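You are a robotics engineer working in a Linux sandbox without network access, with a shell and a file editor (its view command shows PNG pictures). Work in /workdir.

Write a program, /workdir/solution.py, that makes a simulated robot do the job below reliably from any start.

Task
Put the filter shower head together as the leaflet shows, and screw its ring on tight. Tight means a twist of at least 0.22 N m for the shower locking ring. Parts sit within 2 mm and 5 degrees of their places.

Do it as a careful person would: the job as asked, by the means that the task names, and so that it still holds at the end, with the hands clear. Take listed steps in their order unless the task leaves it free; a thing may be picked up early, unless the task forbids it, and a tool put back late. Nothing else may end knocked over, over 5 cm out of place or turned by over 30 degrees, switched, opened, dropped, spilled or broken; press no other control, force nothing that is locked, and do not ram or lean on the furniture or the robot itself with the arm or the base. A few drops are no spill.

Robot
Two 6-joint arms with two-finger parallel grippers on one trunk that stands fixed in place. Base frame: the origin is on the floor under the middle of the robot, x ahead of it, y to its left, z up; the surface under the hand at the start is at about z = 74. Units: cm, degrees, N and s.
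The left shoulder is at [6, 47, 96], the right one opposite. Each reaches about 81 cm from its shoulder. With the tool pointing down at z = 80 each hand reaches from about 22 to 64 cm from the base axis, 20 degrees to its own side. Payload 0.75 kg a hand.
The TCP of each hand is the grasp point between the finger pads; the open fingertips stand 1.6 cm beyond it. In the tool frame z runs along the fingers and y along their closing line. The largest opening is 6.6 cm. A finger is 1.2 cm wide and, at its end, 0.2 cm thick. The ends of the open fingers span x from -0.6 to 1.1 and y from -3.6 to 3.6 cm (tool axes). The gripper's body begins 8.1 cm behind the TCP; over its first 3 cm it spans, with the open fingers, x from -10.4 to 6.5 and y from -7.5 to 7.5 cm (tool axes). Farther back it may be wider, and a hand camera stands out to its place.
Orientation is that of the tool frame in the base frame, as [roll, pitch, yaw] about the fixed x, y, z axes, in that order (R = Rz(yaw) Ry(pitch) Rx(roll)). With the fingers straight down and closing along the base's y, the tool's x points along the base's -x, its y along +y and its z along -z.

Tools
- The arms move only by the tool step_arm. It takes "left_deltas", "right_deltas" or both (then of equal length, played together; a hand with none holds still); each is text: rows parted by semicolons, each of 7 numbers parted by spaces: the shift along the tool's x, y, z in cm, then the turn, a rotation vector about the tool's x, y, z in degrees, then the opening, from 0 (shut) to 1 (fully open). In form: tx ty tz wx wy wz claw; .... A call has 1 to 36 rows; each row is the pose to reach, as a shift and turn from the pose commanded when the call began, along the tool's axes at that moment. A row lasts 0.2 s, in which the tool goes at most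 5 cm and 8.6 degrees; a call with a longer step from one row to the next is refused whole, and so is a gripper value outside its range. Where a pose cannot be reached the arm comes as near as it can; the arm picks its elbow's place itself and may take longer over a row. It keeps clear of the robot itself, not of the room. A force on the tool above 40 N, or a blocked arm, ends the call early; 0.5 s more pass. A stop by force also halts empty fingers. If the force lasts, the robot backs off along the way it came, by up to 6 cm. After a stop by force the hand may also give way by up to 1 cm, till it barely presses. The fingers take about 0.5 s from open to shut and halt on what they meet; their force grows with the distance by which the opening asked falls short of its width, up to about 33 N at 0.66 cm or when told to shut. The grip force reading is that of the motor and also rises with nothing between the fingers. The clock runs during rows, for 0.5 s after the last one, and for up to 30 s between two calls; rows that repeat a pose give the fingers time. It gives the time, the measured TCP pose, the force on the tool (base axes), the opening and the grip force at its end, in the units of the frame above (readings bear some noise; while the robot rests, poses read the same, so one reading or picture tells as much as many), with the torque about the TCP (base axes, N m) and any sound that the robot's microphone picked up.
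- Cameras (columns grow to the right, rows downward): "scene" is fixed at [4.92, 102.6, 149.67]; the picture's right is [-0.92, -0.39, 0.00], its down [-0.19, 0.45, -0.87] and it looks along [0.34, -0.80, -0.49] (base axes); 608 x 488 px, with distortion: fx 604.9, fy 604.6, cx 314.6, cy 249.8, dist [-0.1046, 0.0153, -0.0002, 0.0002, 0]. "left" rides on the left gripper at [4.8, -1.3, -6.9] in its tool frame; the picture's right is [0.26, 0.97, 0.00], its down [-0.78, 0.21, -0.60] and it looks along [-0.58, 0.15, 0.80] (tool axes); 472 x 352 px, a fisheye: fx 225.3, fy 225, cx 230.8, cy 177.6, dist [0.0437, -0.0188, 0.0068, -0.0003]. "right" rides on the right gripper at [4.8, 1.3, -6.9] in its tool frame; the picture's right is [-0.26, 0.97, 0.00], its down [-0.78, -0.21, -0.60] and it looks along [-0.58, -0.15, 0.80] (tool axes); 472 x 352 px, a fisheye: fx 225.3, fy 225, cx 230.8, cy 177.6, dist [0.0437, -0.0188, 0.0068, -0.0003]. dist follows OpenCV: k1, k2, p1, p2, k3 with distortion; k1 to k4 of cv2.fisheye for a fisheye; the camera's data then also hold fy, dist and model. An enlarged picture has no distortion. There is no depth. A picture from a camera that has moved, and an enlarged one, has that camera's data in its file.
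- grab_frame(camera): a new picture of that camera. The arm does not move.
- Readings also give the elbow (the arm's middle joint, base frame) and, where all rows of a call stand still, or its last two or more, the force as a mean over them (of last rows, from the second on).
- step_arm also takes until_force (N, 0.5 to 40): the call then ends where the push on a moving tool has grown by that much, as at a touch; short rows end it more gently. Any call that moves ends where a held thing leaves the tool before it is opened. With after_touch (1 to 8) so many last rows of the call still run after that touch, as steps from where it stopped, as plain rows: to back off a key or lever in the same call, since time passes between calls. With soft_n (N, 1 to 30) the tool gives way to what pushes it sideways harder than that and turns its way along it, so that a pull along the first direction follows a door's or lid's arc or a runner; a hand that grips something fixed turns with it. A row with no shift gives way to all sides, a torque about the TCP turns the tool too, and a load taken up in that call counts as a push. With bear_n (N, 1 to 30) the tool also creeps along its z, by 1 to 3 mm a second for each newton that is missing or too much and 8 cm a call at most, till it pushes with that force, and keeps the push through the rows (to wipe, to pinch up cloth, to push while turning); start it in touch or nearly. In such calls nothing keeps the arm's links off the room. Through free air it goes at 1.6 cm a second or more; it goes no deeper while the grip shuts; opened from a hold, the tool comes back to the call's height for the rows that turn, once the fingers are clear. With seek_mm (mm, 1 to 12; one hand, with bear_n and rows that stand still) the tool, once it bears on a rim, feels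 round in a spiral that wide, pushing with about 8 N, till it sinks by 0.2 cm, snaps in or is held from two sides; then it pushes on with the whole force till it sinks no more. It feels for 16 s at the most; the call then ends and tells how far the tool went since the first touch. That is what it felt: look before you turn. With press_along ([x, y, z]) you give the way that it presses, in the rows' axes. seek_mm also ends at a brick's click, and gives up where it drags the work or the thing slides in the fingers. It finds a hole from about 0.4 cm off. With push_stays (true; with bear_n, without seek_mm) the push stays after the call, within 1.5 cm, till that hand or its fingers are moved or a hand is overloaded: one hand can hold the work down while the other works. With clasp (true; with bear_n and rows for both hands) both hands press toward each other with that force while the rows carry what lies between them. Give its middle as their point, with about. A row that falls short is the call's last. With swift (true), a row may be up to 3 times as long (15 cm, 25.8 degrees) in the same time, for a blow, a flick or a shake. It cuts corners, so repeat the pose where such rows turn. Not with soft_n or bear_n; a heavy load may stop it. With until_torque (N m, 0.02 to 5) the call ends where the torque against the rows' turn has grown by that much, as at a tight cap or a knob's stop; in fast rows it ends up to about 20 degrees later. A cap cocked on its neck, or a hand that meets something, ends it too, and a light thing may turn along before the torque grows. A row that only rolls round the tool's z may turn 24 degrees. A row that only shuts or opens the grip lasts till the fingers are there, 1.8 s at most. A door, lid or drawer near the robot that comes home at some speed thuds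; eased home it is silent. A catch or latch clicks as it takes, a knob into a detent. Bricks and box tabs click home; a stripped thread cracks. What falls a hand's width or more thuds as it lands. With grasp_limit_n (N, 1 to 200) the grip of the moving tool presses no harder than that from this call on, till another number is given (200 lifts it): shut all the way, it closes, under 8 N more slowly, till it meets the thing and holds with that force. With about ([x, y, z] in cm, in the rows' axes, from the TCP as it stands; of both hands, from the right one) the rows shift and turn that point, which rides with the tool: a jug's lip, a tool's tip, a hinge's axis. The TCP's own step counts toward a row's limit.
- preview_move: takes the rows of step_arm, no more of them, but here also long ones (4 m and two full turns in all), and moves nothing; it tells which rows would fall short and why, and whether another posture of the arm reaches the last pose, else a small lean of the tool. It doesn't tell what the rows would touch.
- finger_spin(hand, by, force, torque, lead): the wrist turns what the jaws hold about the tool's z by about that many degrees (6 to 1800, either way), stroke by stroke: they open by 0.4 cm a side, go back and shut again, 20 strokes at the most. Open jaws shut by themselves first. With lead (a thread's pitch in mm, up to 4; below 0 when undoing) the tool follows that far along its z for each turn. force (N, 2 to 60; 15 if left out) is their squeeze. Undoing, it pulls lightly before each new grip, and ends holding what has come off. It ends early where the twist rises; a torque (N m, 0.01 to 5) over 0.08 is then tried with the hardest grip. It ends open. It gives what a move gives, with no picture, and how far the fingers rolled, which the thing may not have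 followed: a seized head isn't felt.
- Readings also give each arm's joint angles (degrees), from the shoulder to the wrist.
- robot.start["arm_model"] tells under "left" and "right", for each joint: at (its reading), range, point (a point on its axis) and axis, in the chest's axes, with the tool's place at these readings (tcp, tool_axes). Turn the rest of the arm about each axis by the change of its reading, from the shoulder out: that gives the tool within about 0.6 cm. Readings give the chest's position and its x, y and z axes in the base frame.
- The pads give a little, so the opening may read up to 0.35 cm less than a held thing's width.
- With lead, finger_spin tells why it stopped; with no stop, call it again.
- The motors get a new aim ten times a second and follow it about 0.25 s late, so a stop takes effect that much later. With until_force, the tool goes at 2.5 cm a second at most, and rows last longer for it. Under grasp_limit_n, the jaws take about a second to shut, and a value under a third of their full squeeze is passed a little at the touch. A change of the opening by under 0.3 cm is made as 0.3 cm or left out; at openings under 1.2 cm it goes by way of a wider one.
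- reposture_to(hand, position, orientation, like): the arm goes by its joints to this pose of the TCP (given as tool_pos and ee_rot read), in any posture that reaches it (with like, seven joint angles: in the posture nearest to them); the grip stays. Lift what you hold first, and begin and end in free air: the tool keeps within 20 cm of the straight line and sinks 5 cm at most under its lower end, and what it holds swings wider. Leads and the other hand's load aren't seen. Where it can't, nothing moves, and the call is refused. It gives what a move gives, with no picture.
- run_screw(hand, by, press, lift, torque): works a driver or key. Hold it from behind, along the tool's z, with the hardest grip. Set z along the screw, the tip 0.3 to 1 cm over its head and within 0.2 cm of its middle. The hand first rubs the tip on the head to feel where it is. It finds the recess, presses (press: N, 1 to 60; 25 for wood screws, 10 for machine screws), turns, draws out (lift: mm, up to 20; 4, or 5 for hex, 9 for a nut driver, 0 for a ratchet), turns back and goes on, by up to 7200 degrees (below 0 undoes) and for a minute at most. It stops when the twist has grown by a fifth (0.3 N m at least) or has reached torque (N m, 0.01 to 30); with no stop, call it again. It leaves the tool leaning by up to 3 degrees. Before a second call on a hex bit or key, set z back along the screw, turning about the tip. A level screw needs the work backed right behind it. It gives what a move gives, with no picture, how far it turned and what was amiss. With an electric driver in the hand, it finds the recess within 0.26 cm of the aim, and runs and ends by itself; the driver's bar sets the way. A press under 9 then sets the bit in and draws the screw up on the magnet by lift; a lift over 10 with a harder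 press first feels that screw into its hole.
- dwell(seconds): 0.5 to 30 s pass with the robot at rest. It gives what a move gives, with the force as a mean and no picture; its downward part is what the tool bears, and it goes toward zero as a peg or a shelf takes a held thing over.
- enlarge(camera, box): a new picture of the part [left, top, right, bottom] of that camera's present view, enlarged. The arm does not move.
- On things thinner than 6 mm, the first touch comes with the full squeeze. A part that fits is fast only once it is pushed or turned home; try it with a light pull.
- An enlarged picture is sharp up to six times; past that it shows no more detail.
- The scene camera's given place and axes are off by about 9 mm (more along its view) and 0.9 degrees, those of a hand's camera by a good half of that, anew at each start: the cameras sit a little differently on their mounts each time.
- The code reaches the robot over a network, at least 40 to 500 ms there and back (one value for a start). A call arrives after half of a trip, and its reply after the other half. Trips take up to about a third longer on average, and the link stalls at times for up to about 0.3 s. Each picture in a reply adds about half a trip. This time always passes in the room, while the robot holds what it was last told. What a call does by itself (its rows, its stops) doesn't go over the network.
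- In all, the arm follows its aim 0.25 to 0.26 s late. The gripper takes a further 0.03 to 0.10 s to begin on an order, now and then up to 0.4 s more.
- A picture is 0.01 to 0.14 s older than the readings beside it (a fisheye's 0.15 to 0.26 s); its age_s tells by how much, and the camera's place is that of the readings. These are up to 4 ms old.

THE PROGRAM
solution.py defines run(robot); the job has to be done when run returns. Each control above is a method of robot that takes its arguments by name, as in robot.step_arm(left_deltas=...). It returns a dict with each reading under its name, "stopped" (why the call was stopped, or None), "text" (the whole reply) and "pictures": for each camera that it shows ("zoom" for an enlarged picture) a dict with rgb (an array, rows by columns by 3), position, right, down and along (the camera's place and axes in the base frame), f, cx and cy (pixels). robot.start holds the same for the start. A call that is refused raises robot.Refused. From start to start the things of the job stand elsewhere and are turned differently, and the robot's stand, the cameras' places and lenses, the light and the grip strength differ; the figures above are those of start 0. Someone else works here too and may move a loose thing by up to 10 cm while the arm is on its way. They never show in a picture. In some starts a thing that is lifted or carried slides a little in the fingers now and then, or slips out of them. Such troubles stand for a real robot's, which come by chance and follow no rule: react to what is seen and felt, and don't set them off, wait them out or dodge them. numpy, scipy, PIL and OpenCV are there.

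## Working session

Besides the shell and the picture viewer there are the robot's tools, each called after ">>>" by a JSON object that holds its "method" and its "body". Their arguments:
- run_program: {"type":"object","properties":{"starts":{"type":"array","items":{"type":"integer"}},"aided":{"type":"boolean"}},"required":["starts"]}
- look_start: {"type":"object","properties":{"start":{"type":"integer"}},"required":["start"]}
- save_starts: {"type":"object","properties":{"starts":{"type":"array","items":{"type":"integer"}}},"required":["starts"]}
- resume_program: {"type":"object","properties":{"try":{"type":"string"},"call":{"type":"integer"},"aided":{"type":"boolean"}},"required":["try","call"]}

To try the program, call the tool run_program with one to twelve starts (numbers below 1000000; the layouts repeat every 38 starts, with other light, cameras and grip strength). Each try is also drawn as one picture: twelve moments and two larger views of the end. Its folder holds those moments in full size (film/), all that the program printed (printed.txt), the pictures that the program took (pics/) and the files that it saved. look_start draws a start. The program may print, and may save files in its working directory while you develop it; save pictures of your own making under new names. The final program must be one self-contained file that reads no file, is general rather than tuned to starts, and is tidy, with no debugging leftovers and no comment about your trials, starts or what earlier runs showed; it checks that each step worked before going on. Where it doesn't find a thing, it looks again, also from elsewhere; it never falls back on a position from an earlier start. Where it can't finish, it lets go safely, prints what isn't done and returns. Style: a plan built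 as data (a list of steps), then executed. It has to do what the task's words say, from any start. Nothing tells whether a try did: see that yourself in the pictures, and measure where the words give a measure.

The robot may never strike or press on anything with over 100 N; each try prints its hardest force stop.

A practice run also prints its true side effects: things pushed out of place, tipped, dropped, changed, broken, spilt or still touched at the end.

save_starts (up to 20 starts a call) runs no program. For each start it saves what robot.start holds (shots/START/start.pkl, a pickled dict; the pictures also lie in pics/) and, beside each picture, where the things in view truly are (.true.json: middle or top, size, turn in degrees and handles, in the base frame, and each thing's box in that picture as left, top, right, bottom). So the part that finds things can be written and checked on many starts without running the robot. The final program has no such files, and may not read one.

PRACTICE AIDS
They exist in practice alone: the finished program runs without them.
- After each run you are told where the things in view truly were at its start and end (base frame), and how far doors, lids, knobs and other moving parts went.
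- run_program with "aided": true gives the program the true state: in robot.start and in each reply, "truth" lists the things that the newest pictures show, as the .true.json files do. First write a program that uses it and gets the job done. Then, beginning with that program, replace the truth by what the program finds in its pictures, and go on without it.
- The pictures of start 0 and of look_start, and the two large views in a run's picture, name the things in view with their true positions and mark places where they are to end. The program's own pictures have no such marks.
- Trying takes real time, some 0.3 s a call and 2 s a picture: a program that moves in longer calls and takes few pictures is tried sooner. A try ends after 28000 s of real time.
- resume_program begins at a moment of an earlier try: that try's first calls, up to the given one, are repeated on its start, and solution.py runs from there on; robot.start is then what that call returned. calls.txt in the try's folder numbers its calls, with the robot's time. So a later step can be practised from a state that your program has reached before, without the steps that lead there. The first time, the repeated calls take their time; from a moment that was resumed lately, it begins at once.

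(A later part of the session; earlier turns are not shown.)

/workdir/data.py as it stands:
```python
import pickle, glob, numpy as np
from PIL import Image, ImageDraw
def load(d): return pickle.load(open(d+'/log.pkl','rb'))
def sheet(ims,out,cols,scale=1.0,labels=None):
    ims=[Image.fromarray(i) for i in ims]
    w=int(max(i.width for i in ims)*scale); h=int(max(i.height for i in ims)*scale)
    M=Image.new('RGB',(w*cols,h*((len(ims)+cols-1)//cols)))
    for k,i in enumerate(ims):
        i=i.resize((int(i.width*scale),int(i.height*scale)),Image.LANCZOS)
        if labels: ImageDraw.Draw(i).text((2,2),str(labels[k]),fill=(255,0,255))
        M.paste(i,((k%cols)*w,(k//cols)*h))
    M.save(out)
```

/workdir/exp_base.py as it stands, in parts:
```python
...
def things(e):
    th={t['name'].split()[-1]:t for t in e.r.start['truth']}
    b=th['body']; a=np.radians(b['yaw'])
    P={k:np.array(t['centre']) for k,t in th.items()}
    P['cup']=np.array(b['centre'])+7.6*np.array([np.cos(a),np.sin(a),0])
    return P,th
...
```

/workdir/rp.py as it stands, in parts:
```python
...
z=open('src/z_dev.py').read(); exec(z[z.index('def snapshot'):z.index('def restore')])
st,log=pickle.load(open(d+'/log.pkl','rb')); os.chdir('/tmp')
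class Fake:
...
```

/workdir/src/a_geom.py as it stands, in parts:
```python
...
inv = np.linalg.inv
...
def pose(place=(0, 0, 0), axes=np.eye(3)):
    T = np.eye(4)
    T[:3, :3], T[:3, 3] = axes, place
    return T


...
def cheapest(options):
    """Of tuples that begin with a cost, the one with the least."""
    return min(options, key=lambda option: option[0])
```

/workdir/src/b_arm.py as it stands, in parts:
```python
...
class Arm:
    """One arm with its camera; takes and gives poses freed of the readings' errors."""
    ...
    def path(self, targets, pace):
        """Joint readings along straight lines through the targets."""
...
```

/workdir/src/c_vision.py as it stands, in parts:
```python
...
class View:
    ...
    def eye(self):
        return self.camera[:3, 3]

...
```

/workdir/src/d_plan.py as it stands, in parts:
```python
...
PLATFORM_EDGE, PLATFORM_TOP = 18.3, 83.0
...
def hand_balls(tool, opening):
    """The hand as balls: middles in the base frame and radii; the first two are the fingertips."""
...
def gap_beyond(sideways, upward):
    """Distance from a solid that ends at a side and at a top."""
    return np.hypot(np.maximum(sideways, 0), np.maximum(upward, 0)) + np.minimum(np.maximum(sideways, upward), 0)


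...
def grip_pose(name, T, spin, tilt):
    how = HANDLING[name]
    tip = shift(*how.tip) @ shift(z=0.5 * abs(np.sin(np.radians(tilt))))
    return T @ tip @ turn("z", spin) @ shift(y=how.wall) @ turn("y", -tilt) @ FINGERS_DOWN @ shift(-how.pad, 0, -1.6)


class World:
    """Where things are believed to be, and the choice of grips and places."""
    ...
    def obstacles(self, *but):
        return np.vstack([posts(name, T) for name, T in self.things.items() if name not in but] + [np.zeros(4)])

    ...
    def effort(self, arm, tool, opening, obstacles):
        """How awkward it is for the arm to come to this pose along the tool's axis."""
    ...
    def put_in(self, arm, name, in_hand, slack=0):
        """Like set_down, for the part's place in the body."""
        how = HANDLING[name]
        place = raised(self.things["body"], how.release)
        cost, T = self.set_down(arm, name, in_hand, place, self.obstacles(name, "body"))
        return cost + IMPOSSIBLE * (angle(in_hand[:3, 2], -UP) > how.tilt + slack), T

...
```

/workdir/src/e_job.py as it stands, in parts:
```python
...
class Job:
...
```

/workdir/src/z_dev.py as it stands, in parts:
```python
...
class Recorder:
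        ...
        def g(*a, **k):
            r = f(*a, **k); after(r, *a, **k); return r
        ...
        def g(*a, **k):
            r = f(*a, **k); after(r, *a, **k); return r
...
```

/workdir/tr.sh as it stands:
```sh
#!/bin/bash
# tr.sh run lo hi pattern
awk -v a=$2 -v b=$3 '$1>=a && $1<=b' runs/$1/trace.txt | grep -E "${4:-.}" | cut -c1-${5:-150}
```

View /workdir/pics/m.png

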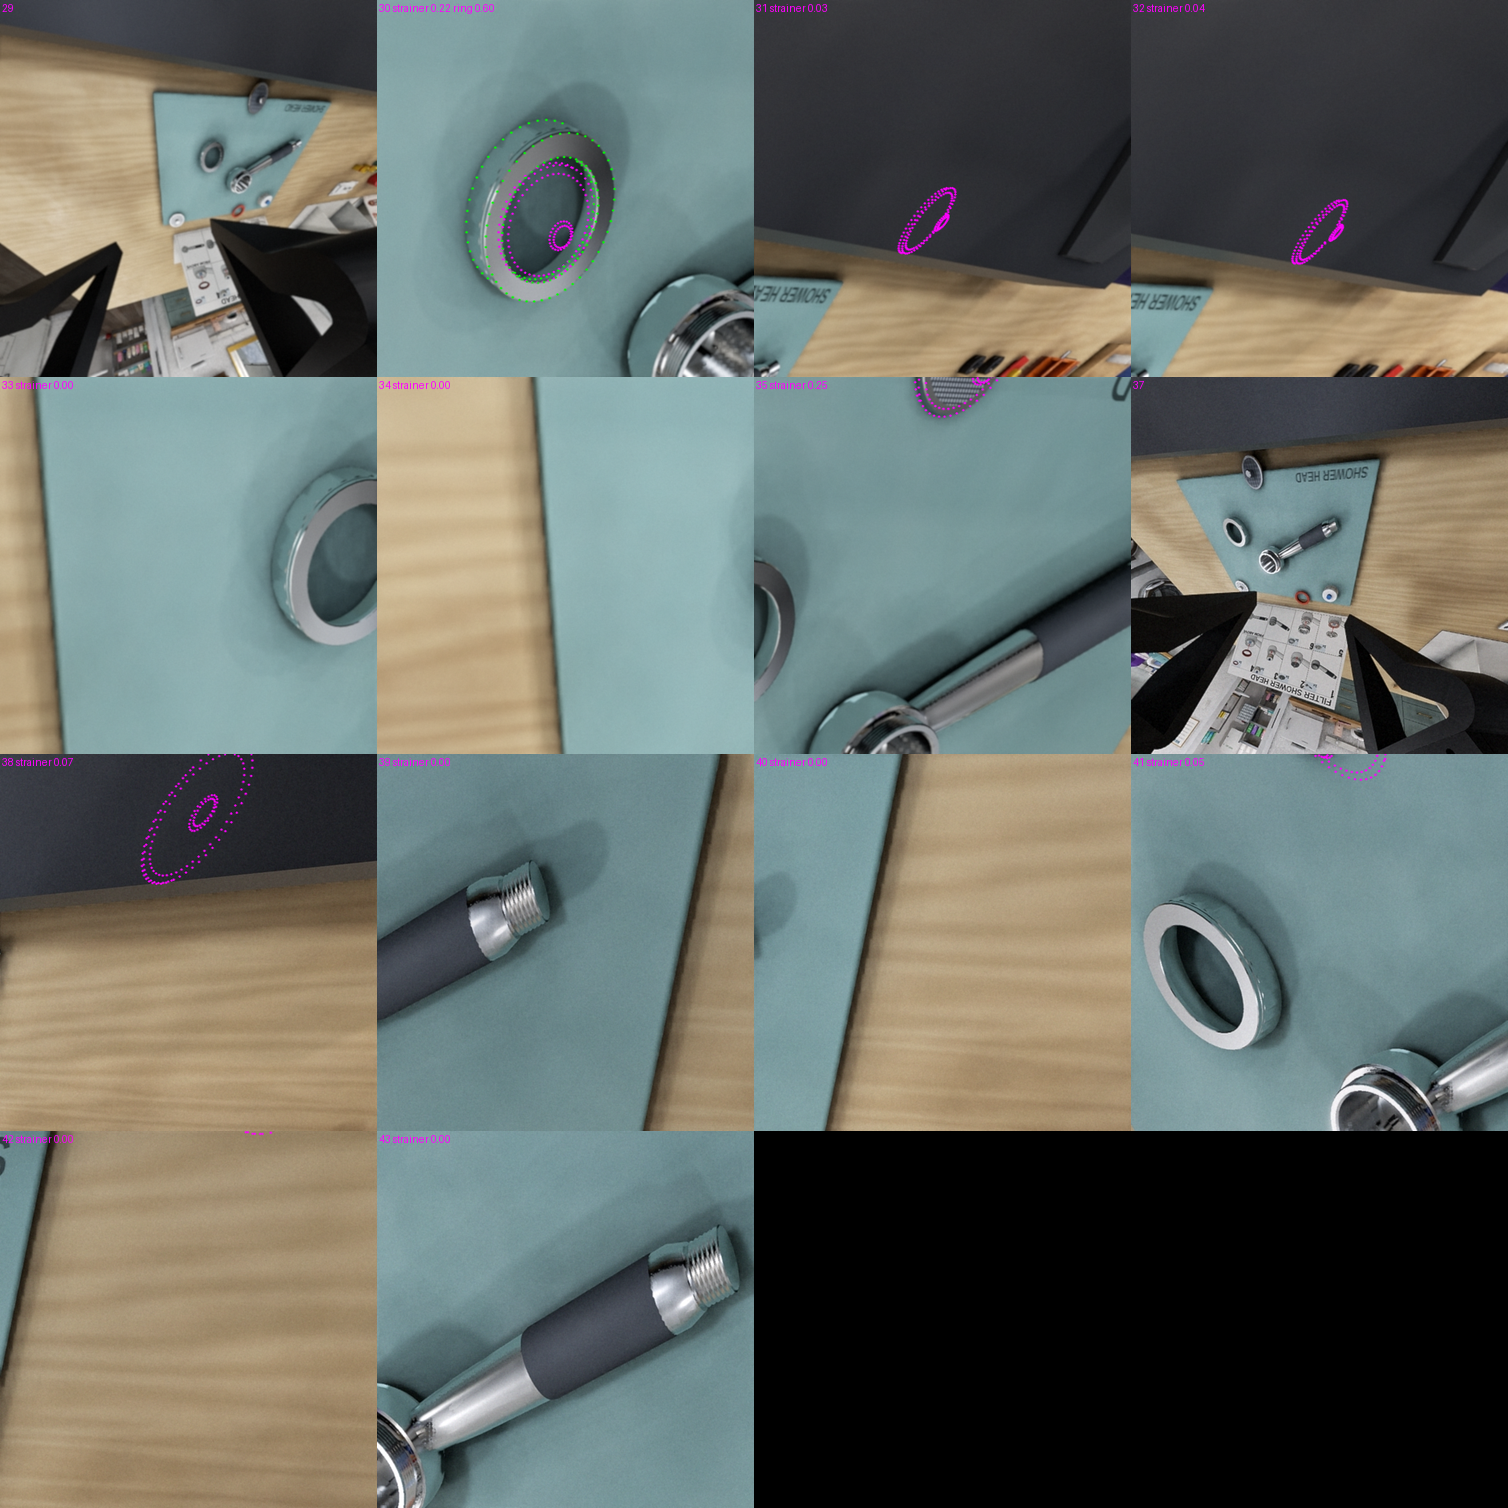

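```bash
cd /workdir && for s in 0 13 5; do echo == $s; ./tr.sh 021_start$s 0 500 "TROUBLE|choose|DONE|LIE|PUTDOWN|SEAT|LOW|STIR|OPENED|RING|ROLL" 150; done
```

```text
== 0
  7   11.5 DONE find the work board from call 0
 37   47.6 DONE find the body and the parts from call 8
 37   47.6 LIE 9.72 [39.07 -3.44 79.8 ] -80.0 ['ring']
 37   47.6 choose ring right (45, 0)
 40   56.7 choose ring right (45, 0)
 52   80.3 PUTDOWN
 52   80.3 choose body left (0, 0)
 56   87.0 choose body left (0, 0)
 66  109.7 OPENED bo[37.8, 3.9]/0/79.8/-80
 68  113.6 PUTDOWN
 71  116.4 DONE lay the body within reach from call 38
 71  116.4 choose strainer right (30, 20)
 74  127.1 choose strainer right (30, 20)
 87  153.0 PUTDOWN
 87  153.0 choose strainer right (30, 0)
 89  155.2 choose strainer right (30, 0)
102  179.1 LOW [-0.03 -0.05 -0.12]
108  188.9 OPENED bo[37.8, 3.9]/0/79.8/-80 st[39.0, -3.6]/0/77.7/3
112  194.6 SEAT strainer True
112  194.6 DONE put the strainer in from call 72
112  194.6 choose filter left (330, 10)
115  202.7 choose filter left (330, 10)
133  234.5 LOW [-0.03 -0.04  0.18]
139  245.8 OPENED bo[37.6, 3.5]/0/79.8/-80 fi[39.0, -4.0]/0/79.5/19
143  253.1 SEAT filter True
143  253.1 DONE put the filter in from call 113
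143  253.1 choose seal right (0, 0)
146  261.5 choose seal right (0, 0)
158  285.2 LOW [-0.03 -0.04 -0.01]
161  288.0 OPENED bo[37.6, 3.5]/0/79.8/-80 se[38.9, -4.0]/0/80.1/51
165  293.4 SEAT seal True
165  293.4 DONE put the seal in from call 144
165  293.4 choose plate right (45, 0)
167  298.1 choose plate right (60, 0)
176  309.5 TROUBLE the fingers do not get down around the plate
179  314.4 choose plate right (60, 0)
181  316.4 choose plate right (60, 0)
190  327.5 TROUBLE the fingers do not get down around the plate
193  332.3 choose plate right (60, 0)
195  334.5 choose plate right (60, 0)
216  371.4 LOW [-0.02 -0.05  0.13]
219  374.3 OPENED bo[37.6, 3.5]/0/79.8/-80 pl[38.9, -4.0]/0/81.5/145
223  379.8 SEAT plate True
223  379.8 DONE put the spray plate on from call 194
223  379.8 choose ring right (30, 0)
225  383.7 choose ring right (30, 0)
242  414.3 LOW [-0.01 -0.03  0.24]
245  422.7 STIR [39.7  -3.58 82.04]
248  425.9 OPENED bo[37.7, 3.4]/0/79.8/-80 ri[39.0, -4.1]/0/81.3/-65
252  431.4 SEAT ring True
252  431.4 DONE put the locking ring on from call 224
252  431.4 choose body left (180, -30)
256  439.7 choose body left (180, -30)
264  464.9 RING [39.5  -3.96 81.37] 0.96 in hand [ 0.91 -0.34  3.45] bo[37.8, 3.3]/0/79.8/-80 ri[39.1, -4.2]/0/81.3/-65
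271  484.3 ROLL 285.0 None 140.7 [-0.29 -0.02  0.03] 5.77 [1.7, 1.2, 7.4]
277  499.3 RING [39.64 -4.09 81.27] 0.84 in hand [0.25 0.29 4.61] bo[37.9, 3.2]/0/79.8/-80 ri[39.2, -4.3]/0/81.2/10
282  515.4 ROLL 285.0 None 140.5 [0.02 0.   0.06] 5.62 [1.4, -0.2, 7.0]
288  530.2 RING [39.6  -4.16 81.13] 0.6 in hand [-0.17  0.09  4.6 ] bo[37.8, 3.1]/0/79.8/-80 ri[39.1, -4.4]/0/81.0/90
294  548.0 ROLL 285.0 None 141.1 [0.08 0.06 0.  ] 5.81 [-1.1, -3.3, 7.7]
300  563.1 RING [39.59 -4.2  80.98] 0.52 in hand [-0.1   0.15  4.88] bo[37.8, 3.1]/0/79.8/-80 ri[39.1, -4.4]/0/80.9/166
305  578.7 ROLL 285.0 stopped in row 33 (right hand): the torque grew by the amount asked; the commanded pose is now the measured one 109.9 [ 0.09 -0.
306  578.7 RING [39.53 -4.16 80.77] 0.4 in hand [0.12 0.01 0.13] bo[37.8, 3.1]/0/79.8/-80 ri[39.1, -4.4]/0/80.7/-87
308  582.6 ROLL 1 None 109.3 [-0.01  0.24 -0.16] 5.62 [1.6, 1.4, 0.7]
309  584.1 ROLL 1 None 109.3 [-0.32  0.08  0.07] 5.62 [5.7, 7.9, 1.2]
310  585.6 ROLL 1 None 109.3 [-0.21  0.04  0.37] 5.62 [3.9, 5.4, 3.1]
311  587.2 ROLL 1 None 109.5 [ 0.14 -0.17  0.58] 5.62 [1.8, 1.3, 0.8]
311  587.2 DONE screw the ring tight from call 253
319  604.6 DONE take the hands clear from call 312
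== 13
  7   12.3 DONE find the work board from call 0
 35   53.3 DONE find the body and the parts from call 8
 35   53.3 LIE 5.36 [28.23  2.3  79.8 ] -150.0 []
 35   53.3 choose body left (180, 0)
 39   64.4 choose body left (180, 0)
 49   88.8 OPENED bo[35.4, 5.9]/0/79.8/-150
 51   93.2 PUTDOWN
 54   95.2 DONE lay the body within reach from call 36
 54   95.2 choose strainer right (345, 0)
 57  104.0 choose strainer right (345, 0)
 75  141.1 LOW [0.28 0.16 0.14]
 81  155.6 OPENED bo[35.4, 5.9]/0/79.8/-150 st[28.9, 2.0]/0/77.7/-59
 85  161.8 SEAT strainer True
 85  161.8 DONE put the strainer in from call 55
 85  161.8 choose filter left (315, 10)
 88  170.9 choose filter left (315, 10)
105  203.9 LOW [ 0.16 -0.32  0.31]
111  214.4 OPENED bo[35.4, 6.0]/0/79.8/-150 fi[28.8, 2.3]/0/79.5/157
115  220.7 SEAT filter True
115  220.7 DONE put the filter in from call 86
115  220.7 choose seal right (60, 0)
118  229.2 choose seal right (60, 0)
132  258.0 LOW [-0.04 -0.04  0.19]
135  260.8 OPENED bo[35.4, 6.0]/0/79.8/-150 se[28.8, 2.4]/0/80.1/-119
139  266.9 SEAT seal True
139  266.9 DONE put the seal in from call 116
139  266.9 choose plate right (45, 0)
141  271.6 choose plate right (45, 0)
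157  303.3 LOW [ 0.1   0.1  -0.12]
160  306.5 OPENED bo[35.4, 6.0]/0/79.8/-150 pl[28.7, 2.2]/6/82.0/-129
164  312.8 SEAT plate False
164  312.8 TROUBLE the plate is not seated
166  317.4 choose plate left (90, 0)
169  325.0 choose plate left (90, 0)
184  353.8 LOW [ 0.01 -0.03 -0.24]
187  356.9 OPENED bo[35.4, 6.0]/0/79.8/-150 pl[28.8, 2.3]/0/81.5/-129
191  363.1 SEAT plate True
191  363.1 DONE put the spray plate on from call 167
191  363.1 choose ring right (60, 0)
194  371.9 choose ring right (60, 0)
209  401.8 LOW [-0.    0.03  0.1 ]
214  409.8 OPENED bo[35.4, 6.1]/0/79.8/-151 ri[28.8, 2.4]/0/81.3/-90
218  415.9 SEAT ring True
218  415.9 DONE put the locking ring on from call 192
218  415.9 choose body left (180, -30)
222  424.5 choose body left (180, -30)
230  449.8 RING [29.    2.89 81.16] 0.92 in hand [ 0.2  -0.39  4.17] bo[35.3, 6.1]/0/79.8/-150 ri[28.7, 2.3]/0/81.3/-90
235  466.8 ROLL 285.0 None 143.1 [ 0.39 -0.07  0.09] 5.62 [-3.5, -9.8, 2.3]
241  483.2 RING [29.    2.75 81.04] 0.8 in hand [-0.18  0.23  5.2 ] bo[35.3, 6.0]/0/79.8/-150 ri[28.7, 2.2]/0/81.2/-16
249  504.9 ROLL 285.0 None 143.0 [-0.27 -0.13  0.08] 5.77 [1.0, 3.2, 6.4]
255  520.6 RING [28.97  2.76 80.85] 0.68 in hand [-0.17  0.01  5.11] bo[35.3, 6.0]/0/79.8/-150 ri[28.7, 2.2]/0/81.0/61
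260  537.7 ROLL 285.0 None 143.1 [ 0.45 -0.31  0.08] 5.62 [-7.6, -15.6, 4.0]
266  553.9 RING [28.96  2.81 80.69] 0.52 in hand [-0.27  0.07  5.33] bo[35.3, 6.0]/0/79.8/-150 ri[28.7, 2.2]/0/80.8/133
272  572.1 ROLL 285.0 stopped in row 31 (right hand): the torque grew by the amount asked; the commanded pose is now the measured one 99.9 [-0.23 -0.0
273  572.1 RING [28.78  2.77 80.56] 0.28 in hand [-0.21  0.03 -0.02] bo[35.3, 6.0]/0/79.8/-150 ri[28.7, 2.2]/0/80.7/-93
275  576.4 ROLL 1 None 99.5 [-0.11  0.04 -0.01] 5.59 [0.7, 0.9, 0.6]
276  578.0 ROLL 1 None 99.5 [-0.47  0.27  0.16] 5.59 [6.3, 12.4, 2.2]
277  579.7 ROLL 1 None 99.6 [-0.03  0.01  0.34] 5.59 [-0.8, -3.1, -0.5]
278  581.4 ROLL 1 None 100.1 [ 0.09 -0.05  0.58] 5.59 [-2.7, -7.8, -1.4]
278  581.4 DONE screw the ring tight from call 219
286  599.1 DONE take the hands clear from call 279
== 5
  7   11.8 DONE find the work board from call 0
 15   14.1 DONE find the body and the parts from call 8
 15   14.1 LIE 4.67 [32.57  0.65 79.8 ] -100.0 []
 15   14.1 choose body left (0, 0)
 19   30.5 choose body left (0, 0)
 29   52.8 OPENED bo[33.0, 7.4]/0/79.8/-102
 31   56.5 PUTDOWN
 34   58.5 DONE lay the body within reach from call 16
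 34   58.5 choose strainer left (315, 10)
 36   63.2 choose strainer left (315, 10)
 52   92.0 LOW [0.   0.03 0.15]
 58  101.2 OPENED bo[33.0, 7.4]/0/79.8/-102 st[31.4, 0.0]/0/77.7/161
 62  107.0 SEAT strainer True
 62  107.0 DONE put the strainer in from call 35
 62  107.0 choose filter left (330, 0)
 64  111.2 choose filter left (330, 0)
 79  137.8 LOW [ 0.02 -0.04  0.24]
 85  148.2 OPENED bo[33.0, 7.4]/0/79.8/-102 fi[31.3, 0.0]/0/79.5/127
 89  153.5 SEAT filter True
 89  153.5 DONE put the filter in from call 63
 89  153.5 choose seal right (45, 0)
 92  161.0 choose seal right (45, 0)
107  188.0 LOW [-0.01  0.04 -0.13]
110  191.0 OPENED bo[33.0, 7.4]/0/79.8/-102 se[31.4, 0.0]/0/80.1/-57
114  196.3 SEAT seal True
114  196.3 DONE put the seal in from call 90
114  196.3 choose plate right (45, 0)
116  199.7 choose plate right (45, 0)
133  229.1 LOW [-0.05 -0.06 -0.29]
136  232.1 OPENED bo[33.0, 7.4]/0/79.8/-102 pl[31.4, 0.0]/0/81.5/-174
140  237.4 SEAT plate True
140  237.4 DONE put the spray plate on from call 115
140  237.4 choose ring right (45, 10)
142  241.2 choose ring right (45, 10)
158  269.3 LOW [-0.06 -0.13 -0.25]
163  277.7 OPENED bo[33.0, 7.4]/0/79.8/-102 ri[31.4, -0.1]/0/81.3/-58
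167  283.3 SEAT ring True
167  283.3 DONE put the locking ring on from call 141
167  283.3 choose body left (180, -30)
171  290.9 choose body left (180, -30)
180  316.4 RING [32.29  0.32 81.2 ] 0.88 in hand [-0.09 -0.14  3.75] bo[33.0, 7.3]/0/79.8/-102 ri[31.4, -0.1]/0/81.3/-58
186  333.6 ROLL 285.0 None 145.3 [-0.35  0.02  0.05] 5.82 [0.4, -0.4, 11.1]
192  349.6 RING [32.37  0.27 81.02] 0.8 in hand [0.4  0.14 4.56] bo[33.1, 7.3]/0/79.8/-102 ri[31.4, -0.2]/0/81.2/17
197  365.3 ROLL 285.0 None 139.7 [-0.34  0.05  0.11] 5.68 [8.5, 11.7, 10.9]
203  380.3 RING [32.4   0.24 80.89] 0.6 in hand [ 0.12 -0.28  4.54] bo[33.1, 7.2]/0/79.8/-102 ri[31.5, -0.2]/0/81.0/95
213  403.9 ROLL 285.0 None 139.5 [ 0.34 -0.35  0.05] 5.75 [-1.8, -3.9, 4.7]
219  418.8 RING [32.46  0.17 80.74] 0.48 in hand [0.25 0.25 4.61] bo[33.1, 7.2]/0/79.8/-102 ri[31.5, -0.3]/0/80.8/169
226  436.7 ROLL 285.0 stopped in row 31 (right hand): the torque grew by the amount asked; the commanded pose is now the measured one 94.0 [ 0.15 -0.2
227  436.7 RING [32.35  0.18 80.58] 0.32 in hand [0.14 0.01 0.11] bo[33.1, 7.2]/0/79.8/-101 ri[31.7, -0.3]/0/80.7/-63
229  440.4 ROLL 1 None 93.5 [ 0.24 -0.02 -0.23] 5.61 [-2.1, -4.7, -2.2]
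230  441.9 ROLL 1 None 93.5 [-0.51  0.04  0.02] 5.61 [2.4, 3.7, 1.4]
231  443.4 ROLL 1 None 94.0 [ 0.36 -0.3   0.21] 5.61 [-7.8, -14.7, -2.4]
232  444.9 ROLL 1 None 94.2 [-0.23 -0.08  0.36] 5.61 [0.4, 1.5, 0.3]
233  446.4 ROLL 1 None 94.4 [ 0.06 -0.26  0.6 ] 5.61 [-1.6, -4.3, 0.8]
233  446.4 DONE screw the ring tight from call 168
241  463.2 DONE take the hands clear from call 234
```

```bash
cd /workdir && ./tr.sh 021_start0 165 205 . 170; ./tr.sh 021_start13 150 165 . 170;  ./tr.sh 021_start13 68 81 . 170
```

```text
165  293.4    fit seal 0.84 [39.25 -3.79 80.09] [-0.7 -0.5] moved [-0.04  0.05 -0.06]
165  293.4 SEAT seal True
165  293.4 TRUTH bo[37.6, 3.5]/0/79.8/-80 st[38.9, -4.0]/0/77.7/4 fi[39.0, -4.0]/0/79.5/19 se[38.9, -4.0]/0/80.1/51 pl[31.0, 2.7]/32/78.3/147 ri[46.7, -7.8]/0/77.1/-88
165  293.4 DONE put the seal in from call 144
165  293.4 choose plate right (45, 0)
166  298.1       move r [26.3  2.9 83.8] miss [-0.   -0.08 -0.75] q [ 80.  39.  80. -42.  58.  53.] 
167  298.1    fit plate 0.67 [31.74  2.68 75.34] [-31.3  -0.3] moved [ 0.4  -0.35 -0.  ]
167  298.1 choose plate right (60, 0)
168  300.6       move r [28.9  2.9 79.9] miss [ 0.08 -0.01 -0.23] q [ 78.  46.  77. -43.  56.  39.] 
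169  300.6    fit plate 0.71 [31.72  2.68 75.43] [-31.   -0.5] moved [-0.01  0.    0.09]
170  302.7       move r [29.5  2.9 79.2] miss [ 0.48 -0.23 -0.89] q [ 78.  46.  77. -44.  55.  39.] 
171  303.9       move r [30.8  2.9 77.1] miss [ 1.82 -0.22 -2.95] q [ 78.  46.  77. -44.  55.  38.] 
172  305.0       move r [30.8  2.9 77.1] miss [ 1.81 -0.11 -2.91] q [ 78.  46.  77. -43.  55.  38.] 
173  306.1       move r [30.8  2.9 77.1] miss [ 1.79 -0.12 -2.91] q [ 78.  46.  77. -44.  55.  38.] 
174  307.2       move r [30.8  2.9 77.1] miss [ 1.78 -0.14 -2.91] q [ 78.  46.  77. -43.  55.  38.] 
175  308.3       move r [30.8  2.9 77.1] miss [ 1.77 -0.15 -2.91] q [ 78.  46.  77. -43.  55.  38.] 
176  309.5       move r [30.8  2.9 77.1] miss [ 1.77 -0.15 -2.91] q [ 78.  46.  77. -43.  55.  38.] 
176  309.5 TROUBLE the fingers do not get down around the plate
177  311.2    grip right 4.5 -> 4.48 0.1
178  312.7       move r [29.1  3.1 82.9] miss [-0.07  0.23 -0.27] q [ 77.  43.  77. -42.  58.  36.] [-0.3, -0.2, -6.0]
179  314.4       move r [29.2  2.8 87. ] miss [ 0.04  0.27 -0.31] q [ 77.  38.  76. -40.  62.  32.] 
179  314.4 choose plate right (60, 0)
180  316.4       move r [26.5  2.9 83.8] miss [-0.14 -0.01  0.16] q [ 80.  41.  78. -42.  59.  37.] 
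181  316.4    fit plate 0.72 [31.73  2.67 75.36] [-31.2  -0.4] moved [ 0.01 -0.01 -0.08]
181  316.4 choose plate right (60, 0)
182  318.8       move r [28.9  2.9 79.9] miss [ 0.5   0.03 -0.64] q [ 78.  45.  78. -43.  56.  38.] 
183  318.8    fit plate 0.69 [31.71  2.65 75.41] [-31.   -0.3] moved [-0.03 -0.02  0.05]
184  320.8       move r [29.5  2.9 79.1] miss [ 0.85 -0.   -1.36] q [ 78.  45.  77. -43.  56.  38.] 
185  322.0       move r [30.8  2.9 77. ] miss [ 2.18 -0.11 -3.51] q [ 78.  45.  77. -43.  56.  38.] 
186  323.1       move r [30.8  2.9 77. ] miss [ 2.21 -0.14 -3.47] q [ 78.  45.  77. -43.  56.  37.] 
187  324.2       move r [30.8  2.9 77. ] miss [ 2.21 -0.16 -3.48] q [ 78.  45.  77. -43.  56.  37.] 
188  325.3       move r [30.8  2.9 77. ] miss [ 2.21 -0.13 -3.49] q [ 78.  45.  77. -43.  56.  38.] 
189  326.4       move r [30.8  2.9 77. ] miss [ 2.2  -0.14 -3.49] q [ 78.  45.  77. -43.  56.  38.] 
190  327.5       move r [30.8  2.9 77. ] miss [ 2.2  -0.13 -3.48] q [ 78.  45.  77. -43.  56.  38.] 
190  327.5 TROUBLE the fingers do not get down around the plate
191  329.2    grip right 4.5 -> 4.48 0.1
192  330.8       move r [28.7  3.1 83.6] miss [ 0.01  0.04 -0.31] q [ 78.  42.  77. -42.  59.  35.] [1.2, 4.5, -7.7]
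193  332.3       move r [28.7  3.  87. ] miss [ 0.08  0.03 -0.28] q [ 78.  39.  75. -41.  63.  32.] 
193  332.3 choose plate right (60, 0)
194  334.5       move r [26.5  2.8 83.8] miss [0.05 0.28 0.4 ] q [ 80.  41.  79. -42.  59.  37.] 
195  334.5    fit plate 0.71 [31.72  2.68 75.34] [-31.2  -0.5] moved [ 0.01  0.04 -0.07]
195  334.5 choose plate right (60, 0)
196  337.6       move r [28.9  2.9 79.9] miss [-0.1  -0.06 -0.07] q [ 78.  46.  77. -44.  55.  38.] 
197  337.6    fit plate 0.7 [31.73  2.68 75.38] [-31.   -0.5] moved [ 0.01 -0.    0.04]
198  341.4       move r [29.5  2.9 79.1] miss [ 0.16 -0.26 -0.53] q [ 77.  47.  76. -44.  55.  38.] 
199  342.5       move r [30.9  2.9 77. ] miss [ 1.54 -0.23 -2.6 ] q [ 77.  47.  76. -44.  55.  38.] 
200  344.2       move r [30.9  2.9 77. ] miss [ 0.16  0.16 -0.11] q [ 76.  50.  76. -45.  52.  38.] 
201  345.8       move r [30.8  2.9 77.2] miss [-0.03 -0.15 -0.02] q [ 76.  50.  76. -45.  52.  38.] 
202  347.3       move r [30.8  2.9 77.2] miss [0.05 0.12 0.12] q [ 76.  50.  76. -45.  53.  38.] 
203  348.8       move r [30.8  2.9 77.1] miss [-0.11 -0.14 -0.01] q [ 76.  50.  75. -45.  52.  38.] 
204  350.4       move r [30.8  2.9 77.1] miss [-0.01  0.16  0.  ] q [ 76.  50.  75. -44.  53.  38.] 
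205  352.5    grip right 0.0 -> 1.26 19.3
150  291.2       move r [29.   3.2 85.4] miss [-0.03  0.05 -0.04] q [66. 47. 56. -5. 79.  3.] 
151  291.2    fit plate 0.71 [28.86  2.89 83.26] [ 0.2 -0.2] moved [-0.   -0.    0.01]
151  291.2    held plate [ 0.25 -0.02  2.19] [0.7 0.1]
151  291.2    fit stack 0.66 [28.81  2.87 79.59] [0.1 0.4] moved [-0.03 -0.07  0.18]
151  291.2 ALIGN plate [-0.06  0.01  3.67] 0.24 bo[35.4, 6.0]/0/79.8/-150 pl[28.8, 2.3]/1/84.7/-129
152  294.8       move r [28.9  3.1 83.1] miss [-0.13 -0.   -0.04] q [66. 49. 58. -5. 75.  3.] 
153  296.4       move r [28.9  3.1 83.1] miss [0.02 0.21 0.29] q [66. 49. 58. -5. 75.  3.] 
154  298.1       move r [28.9  3.1 82.8] miss [0.05 0.11 0.19] q [66. 49. 58. -5. 75.  3.] 
155  300.0       move r [28.9  3.1 83.1] miss [-0.01 -0.16  0.06] q [66. 49. 57. -5. 76.  3.] 
156  301.7       move r [28.9  3.1 83. ] miss [-0.09 -0.16 -0.08] q [66. 49. 57. -5. 76.  3.] 
157  303.3       move r [28.9  3.1 83.1] miss [ 0.1  0.1 -0.1] q [66. 49. 57. -5. 77.  3.] 
157  303.3 LOW [ 0.1   0.1  -0.12]
158  303.3    fit plate 0.7 [28.68  2.72 81.01] [1.1 2.6] moved [-0.01 -0.02 -0.01]
158  303.3    held plate [ 0.27 -0.02  2.2 ] [-1.4  0.6]
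158  303.3    fit stack 0.73 [28.83  2.86 79.51] [0.2 0.2] moved [ 0.03 -0.01 -0.08]
158  303.3 ALIGN plate [0.2  0.04 1.5 ] 2.79 bo[35.4, 6.0]/0/79.8/-150 pl[28.6, 2.2]/4/82.6/-129
159  306.5    grip right 2.79 -> 2.77 0.0
160  306.5 OPENED bo[35.4, 6.0]/0/79.8/-150 pl[28.7, 2.2]/6/82.0/-129
161  309.1       move r [28.9  3.1 86.3] miss [0.17 0.27 0.53] q [66. 47. 56. -5. 80.  3.] [-1.3, -2.1, -7.2]
162  310.8       move r [28.7  2.8 87. ] miss [0.04 0.01 0.28] q [66. 46. 56. -5. 81.  3.] 
163  312.8       move r [28.8  2.9 86.6] miss [0.   0.08 0.25] q [66. 46. 57. -5. 80. -1.] 
164  312.8    fit plate 0.67 [28.7   2.78 80.36] [2.6 4.4] moved [-0.11 -0.08  0.17]
164  312.8 SEAT plate False
164  312.8 TRUTH bo[35.4, 6.0]/0/79.8/-150 st[28.7, 2.3]/0/77.7/-60 fi[28.7, 2.3]/0/79.5/157 se[28.8, 2.4]/0/80.1/-119 pl[28.7, 2.2]/6/82.0/-129 ri[29.1, -7.1]/0/77.1/-94
164  312.8 TROUBLE the plate is not seated
165  315.7    grip right 6.6 -> 6.59 0.0
 68  128.5       move r [29.   3.2 84.5] miss [-0.04  0.02 -0.04] q [66. 48. 56. -5. 78.  2.] 
 69  128.5    fit strainer 0.61 [28.79  2.75 82.68] [-0.1  0.5] moved [ 0.   -0.01 -0.  ]
 69  128.5    held strainer [ 0.46 -0.01  1.89] [ 0.6 -0.3]
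 69  128.5    fit body 0.68 [28.72  2.79 79.44] [-0.2  0.1] moved [-0.02  0.02  0.02]
 69  128.5 ALIGN strainer [-0.03  0.08  3.24] 0.48 bo[35.4, 5.9]/0/79.8/-150 st[28.9, 2.1]/1/84.5/-59
 70  132.1       move r [28.9  3.2 82. ] miss [ 0.12 -0.32  0.03] q [66. 50. 57. -5. 74.  3.] 
 71  133.7       move r [28.9  3.2 82. ] miss [0.1  0.22 0.24] q [66. 50. 57. -6. 76.  2.] 
 72  135.6       move r [28.9  3.2 82. ] miss [-0.03  0.06  0.38] q [66. 50. 58. -5. 74.  3.] 
 73  137.4       move r [28.9  3.2 82. ] miss [-0.16 -0.16 -0.5 ] q [66. 49. 58. -5. 74.  2.] 
 74  139.2       move r [28.9  3.2 82. ] miss [-0.06 -0.1  -0.44] q [66. 49. 58. -5. 74.  3.] 
 75  141.1       move r [28.9  3.2 82. ] miss [0.28 0.16 0.14] q [66. 50. 58. -5. 75.  3.] 
 75  141.1 LOW [0.28 0.16 0.14]
 76  141.1    fit strainer 0.62 [28.42  2.62 80.02] [0.5 0.5] moved [-0. -0.  0.]
 76  141.1    held strainer [ 0.47 -0.01  1.89] [ 0.5 -0.3]
 76  141.1    fit body 0.69 [28.68  2.79 79.44] [-0.2  0.1] moved [-0.05 -0.01  0.  ]
 76  141.1 ALIGN strainer [0.3  0.02 0.58] 0.74 bo[35.4, 5.9]/0/79.8/-150 st[28.6, 1.9]/2/81.9/-60
 77  145.3       move r [28.9  3.2 80.8] miss [-0.09  0.14  0.03] q [66. 50. 59. -5. 73.  2.] [-0.9, -2.5, 4.0]
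 78  147.3       move r [28.9  3.2 80.2] miss [-0.    0.16  0.36] q [66. 51. 59. -5. 72.  2.] [-7.1, -15.6, 2.4]
 79  149.2       move r [28.9  3.2 79.6] miss [0.03 0.17 0.38] q [66. 52. 59. -5. 72.  2.] [-6.1, -15.2, 2.5]
 80  155.6    grip right 2.39 -> 1.81 0.2
 81  155.6 OPENED bo[35.4, 5.9]/0/79.8/-150 st[28.9, 2.0]/0/77.7/-59
```

```bash
cd /workdir && python3 - <<'E'
from dev import *
st,log=load('runs/021_start0')
for i in (168,170,171,172,176,185,198,199,200):
    n,k,r=log[i]; print(i,n,r['right_contact_force'],r['right_torque'],r['right_tool_pos'],r['right_ee_rot'],r['right_joint angles'],r['right_elbow']); print('   ',k['right_deltas'].split(';')[-1], len(k['right_deltas'].split(';')))
print(log[171][2]['text'][:1500])
print(log[172][2]['text'][:600])
E
ls runs/021_start0 runs/021_start0/film; ls runs/021_start0/pics | sed -n 1,10p
```

```text
168 step_arm [-3.1, -13.7, 3.1] [-0.11, 0.05, -0.19] [28.44, 3.28, 80.22] [-147.6, 16.3, -111.3] [77.8, 45.8, 0.0, 76.9, -43.2, 55.7, 38.5] [11.38, -21.9, 112.6]
    0.093 0.043 5.198 1.295 1.217 -15.593 1.000 6
170 step_arm [-2.8, -14.0, 3.4] [0.14, -0.02, 0.14] [28.57, 3.5, 80.15] [-147.4, 16.6, -110.6] [77.7, 46.0, 0.0, 76.8, -43.7, 55.2, 38.4] [11.48, -21.89, 112.49]
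    0.082 0.058 1.142 -0.237 -0.112 -1.149 0.455 3
171 step_arm [-0.8, 0.9, 2.5] [-0.2, -0.12, -0.07] [28.58, 3.51, 80.11] [-147.4, 16.5, -110.5] [77.7, 46.1, 0.0, 76.8, -43.7, 55.1, 38.1] [11.48, -21.89, 112.49]
    0.469 0.179 3.482 -0.368 0.559 -0.858 0.455 8
172 step_arm [-3.2, -14.6, 2.0] [0.19, -0.01, 0.22] [28.61, 3.4, 80.07] [-147.5, 16.2, -110.8] [77.7, 46.2, 0.0, 76.6, -43.5, 55.4, 38.1] [11.5, -21.8, 112.5]
    0.467 0.161 3.443 -0.340 0.526 -0.723 0.455 4
176 step_arm [-2.0, -9.9, 3.7] [0.15, -0.03, 0.14] [28.65, 3.44, 80.07] [-147.5, 16.3, -110.9] [77.6, 46.3, 0.0, 76.4, -43.4, 55.5, 38.1] [11.52, -21.81, 112.39]
    0.394 0.214 3.380 -0.323 0.203 -0.860 0.455 4
185 step_arm [-2.6, -7.8, 2.9] [-0.17, -0.09, -0.11] [28.23, 3.36, 80.64] [-147.3, 16.0, -110.2] [78.1, 45.3, 0.0, 77.1, -43.3, 55.9, 37.5] [11.3, -22.0, 112.9]
    0.254 0.273 4.082 -0.289 0.211 -0.396 0.455 9
198 step_arm [-0.6, -1.3, 3.0] [-0.23, -0.1, -0.16] [28.89, 3.53, 79.73] [-147.5, 16.2, -110.4] [77.3, 46.7, 0.0, 76.2, -43.5, 54.9, 37.6] [11.71, -21.7, 112.19]
    0.148 0.108 0.970 -0.173 0.145 -0.631 0.455 3
199 step_arm [-1.3, -3.3, 2.4] [-0.17, -0.1, -0.07] [28.87, 3.52, 79.7] [-147.6, 16.2, -110.5] [77.3, 46.7, 0.0, 76.2, -43.4, 54.9, 37.6] [11.71, -21.7, 112.19]
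    0.474 0.213 2.998 -0.255 0.269 -0.557 0.455 7
200 step_arm [-4.4, -13.0, 4.0] [-0.18, 0.01, -0.22] [30.2, 3.16, 77.19] [-147.5, 15.4, -110.0] [75.8, 49.8, 0.0, 75.6, -44.5, 52.6, 37.6] [12.62, -21.1, 110.81]
    0.448 0.182 2.986 -0.183 0.218 -0.668 0.455 4
clock: 303.9
left_tool_pos: [28.07, 36.32, 98.76]
left_ee_rot: [-179.5, 0.7, 179.2]
left_contact_force: [1.8, -1.3, -0.7]
left_torque: [-0.03, -0.04, 0.01]
left_opening: 6.59
left_grip_force: 0.0
left_joint angles: [25.7, -20.3, 0.0, 124.7, 0.1, 74.8, 24.8]
left_elbow: [1.7, 49.11, 126.19]
right_tool_pos: [28.58, 3.51, 80.11]
right_ee_rot: [-147.4, 16.5, -110.5]
right_contact_force: [-0.8, 0.9, 2.5]
right_torque: [-0.2, -0.12, -0.07]
right_opening: 3.89
right_grip_force: 0.1
right_joint angles: [77.7, 46.1, 0.0, 76.8, -43.7, 55.1, 38.1]
right_elbow: [11.48, -21.89, 112.49]
right hand out of reach, approached as far as the arm can: row 1 (row 1: the arm would meet the robot's body; short by 0.7 cm and 0.0 degrees)
right joints allow a turn about the tool's z of: [120.0, 0.0]
chest position: [0.0, 0.02, 96.0]
chest axes: [[1.0, 0.0, 0.0], [0.0, 1.0, 0.0], [0.0, 0.0, 1.0]]
clock: 305.0
left_tool_pos: [28.07, 36.32, 98.76]
left_ee_rot: [-179.5, 0.7, 179.2]
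left_contact_force: [2.2, -1.8, -1.8]
left_torque: [-0.01, -0.08, 0.01]
left_opening: 6.59
left_grip_force: 0.0
left_joint angles: [25.7, -20.3, 0.0, 124.7, 0.1, 74.8, 24.8]
left_elbow: [1.7, 49.11, 126.19]
right_tool_pos: [28.61, 3.4, 80.07]
right_ee_rot: [-147.5, 16.2, -110.8]
right_contact_force: [-3.2, -14.6, 2.0]
right_torque: [0.19, -0.01, 0.22]
right_opening: 3.0
right_grip_force: 0.0
right_joint angles: [77.7, 46.2, 0.0, 76.6, -43.5, 55.4, 38.1]
right_elbow: [11.5, -21.8, 112.5]
right hand out of reach,
runs/021_start0:
calls.txt
film
film.png
log.pkl
notes.pkl
pics
printed.txt
solution.py
states.pkl
trace.txt

runs/021_start0/film:
00_0s.png
01_23s.png
02_45s.png
03_84s.png
04_110s.png
05_139s.png
06_176s.png
07_224s.png
08_282s.png
09_390s.png
10_486s.png
11_605s.png
000_left.json
000_left.png
000_right.json
000_right.png
000_scene.json
000_scene.png
002_zoom.json
002_zoom.png
005_zoom.json
005_zoom.png
```

```bash
cd /workdir && cat > t33.py <<'E'
from dev import *
import re,os,sys
for d in sorted(glob.glob('runs/0*')):
    if not os.path.exists(d+'/log.pkl') or int(d[5:8])<int(sys.argv[1]): continue
    try: st,log=load(d)
    except Exception as e: print(d,e); continue
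    for i,(n,k,r) in enumerate(log):
        t=r.get('text','')
        for l in t.split('\n'):
            if 'out of reach' in l or 'would meet' in l:
                s=l.split()[0]
                if s not in('left','right'): print(d,i,l[:150]); continue
                T=pose(r[s+'_tool_pos'],Rotation.from_euler('xyz',r[s+'_ee_rot'],degrees=True).as_matrix())
                m,rad=hand_balls(T,r[s+'_opening']); g=gap_beyond(m[:,0]-PLATFORM_EDGE,m[:,2]-PLATFORM_TOP)-rad
                print(d[5:],i,s,T[:3,3],'gap %.1f'%g.min(),g.argmin(),m[g.argmin()],l[l.find('can:')+4:][:110])
E
python3 t33.py 11 | cut -c1-230
```

```text
021_start0 168 right [28.44  3.28 80.22] gap 0.6 14 [18.4   5.42 85.87]  row 3 (row 3: the arm would meet the robot's body; short by 0.3 cm and 1.0 degrees)
021_start0 170 right [28.57  3.5  80.15] gap 0.5 14 [18.48  5.51 85.76]  row 1 (row 1: the arm would meet the robot's body; short by 1.0 cm and 1.0 degrees)
021_start0 171 right [28.58  3.51 80.11] gap 0.4 14 [18.49  5.51 85.72]  row 1 (row 1: the arm would meet the robot's body; short by 0.7 cm and 0.0 degrees)
021_start0 172 right [28.61  3.4  80.07] gap 0.4 14 [18.55  5.47 85.71]  row 1 (row 1: the arm would meet the robot's body; short by 3.4 cm and 1.0 degrees)
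021_start0 173 right [28.62  3.41 80.07] gap 0.4 14 [18.55  5.47 85.7 ]  row 1 (row 1: the arm would meet the robot's body; short by 3.4 cm and 1.0 degrees)
021_start0 174 right [28.63  3.43 80.07] gap 0.4 14 [18.56  5.49 85.7 ]  row 1 (row 1: the arm would meet the robot's body; short by 3.4 cm and 1.0 degrees)
021_start0 175 right [28.64  3.44 80.07] gap 0.4 14 [18.57  5.5  85.7 ]  row 1 (row 1: the arm would meet the robot's body; short by 3.5 cm and 1.0 degrees)
021_start0 176 right [28.65  3.44 80.07] gap 0.4 14 [18.59  5.52 85.7 ]  row 1 (row 1: the arm would meet the robot's body; short by 3.5 cm and 1.0 degrees)
021_start0 182 right [28.03  3.22 80.65] gap 1.0 14 [17.95  5.27 86.26]  row 2 (row 2: the arm would meet the robot's body; short by 0.7 cm and 0.0 degrees)
021_start0 184 right [28.21  3.24 80.6 ] gap 0.9 14 [18.14  5.28 86.23]  row 1 (row 1: the arm would meet the robot's body; short by 1.7 cm and 1.0 degrees)
021_start0 185 right [28.23  3.36 80.64] gap 0.9 14 [18.14  5.36 86.25]  row 1 (row 1: the arm would meet the robot's body; short by 0.7 cm and 0.0 degrees)
021_start0 186 right [28.2   3.39 80.6 ] gap 0.9 14 [18.13  5.4  86.25]  row 1 (row 1: the arm would meet the robot's body; short by 2.2 cm and 0.0 degrees)
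021_start0 187 right [28.2   3.41 80.61] gap 1.0 14 [18.13  5.42 86.26]  row 1 (row 1: the arm would meet the robot's body; short by 2.0 cm and 0.0 degrees)
021_start0 188 right [28.2   3.38 80.62] gap 1.0 14 [18.13  5.38 86.26]  row 1 (row 1: the arm would meet the robot's body; short by 2.1 cm and 0.0 degrees)
021_start0 189 right [28.21  3.39 80.62] gap 1.0 14 [18.14  5.39 86.26]  row 1 (row 1: the arm would meet the robot's body; short by 2.1 cm and 0.0 degrees)
021_start0 190 right [28.21  3.38 80.61] gap 1.0 14 [18.14  5.38 86.25]  row 1 (row 1: the arm would meet the robot's body; short by 2.0 cm and 0.0 degrees)
021_start0 198 right [28.89  3.53 79.73] gap 0.1 14 [18.81  5.53 85.37]  row 1 (row 1: the arm would meet the robot's body; short by 0.6 cm and 0.0 degrees)
021_start0 199 right [28.87  3.52 79.7 ] gap 0.1 14 [18.8   5.53 85.35]  row 1 (row 1: the arm would meet the robot's body; short by 0.7 cm and 0.0 degrees)
```

```bash
cd /workdir && cat t12.py; cat > st.py <<'E'
from dev import *
def job_at(run,call):
    S=pickle.load(open(f'runs/{run}/states.pkl','rb')); s=pickle.loads(S[call])
    job=Job.__new__(Job); job.robot=None
    job.arms=[Arm.__new__(Arm),Arm.__new__(Arm)]; job.left,job.right=job.arms
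    for a,d in zip(job.arms,s['arms']): vars(a).update(d,robot=None)
    job.world=World(*job.arms); vars(job.world).update(s['world']); vars(job).update(s['job']); job.load=None; job.holder=None
    return job
E
python3 - <<'E'
from st import *
j=job_at('021_start0',166); w=j.world; name='plate'; T=w.things[name]; print(T[:3,3],T[:3,2])
ob=w.obstacles(name)
for arm in j.arms:
  for tilt in (0,10,20,30,37,-10,-20):
    c,spin=cheapest((w.effort(arm,grip_pose(name,T,s,tilt),3.0,ob),s) for s in range(0,360,15))
    ih=inv(grip_pose(name,np.eye(4),0,tilt)); print(arm.side,tilt,round(c,1),spin,round(w.put_in(arm,name,ih)[0],1))
E
```

```text
from dev import *
import time
for s in range(20):
    w,arms,_=true_world(s); t=time.time(); o='%2d '%s; b=w.things['body']
    if not w.body_lies_well():
        c,T=w.choose_lie(); cc=w.choose_carry(arms,T); blk=w.in_the_way(T); h=w.choose_hold(T)
        o+='c%.1f (%.0f,%.0f)y%.0f->(%.0f,%.0f)y%.0f %s%d/%d hold%.1f,%d/%d R%.0f L%.0f room%.1f|'%(c,*b[:2,3],np.degrees(np.arctan2(b[1,0],b[0,0])),*T[:2,3],np.degrees(np.arctan2(T[1,0],T[0,0])),cc[1].side[0],cc[2],cc[3],h[0],h[2],h[3],arms[1].reach(T[:3,3]),arms[0].reach(T[:3,3]),room_between(posts('body',T),w.obstacles('body')))
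        w.kept_free=T
        for n in blk:
            c,a,sp,ti=w.choose_grip(arms,n); c2,P=w.put_aside(a,n,inv(grip_pose(n,np.eye(4),0,ti)),w.free_places(n)); w.things[n]=P; o+="%s%s%d>(%.0f,%.0f):%.0f "%(n[:2],a.side[0],ti,*P[:2,3],c)
        w.things["body"]=T; w.kept_free=None
    o+='%.1fs'%(time.time()-t)
    for n in ('strainer','filter','seal','plate','ring'):
        c,a,sp,ti=w.choose_grip(arms,n); o+=' %s%s%d:%.0f'%(n[:2],a.side[0].upper(),ti,c); w.things.pop(n)
    print(o,'%.1fs'%(time.time()-t))
[31.34  3.03 75.34] [-0.53 -0.04  0.85]
left 0 0.9 315 138.5
left 10 0.4 240 0.2
left 20 0.2 255 0.2
left 30 1.5 225 0.2
left 37 1.9 225 100.3
left -10 0.4 300 2.2
left -20 0.2 285 1.8
right 0 0.9 45 0.0
right 10 0.4 120 0.0
right 20 0.0 105 0.1
right 30 1.0 120 0.1
right 37 1.7 135 100.9
right -10 0.5 60 1.0
right -20 0.6 45 1.1
```

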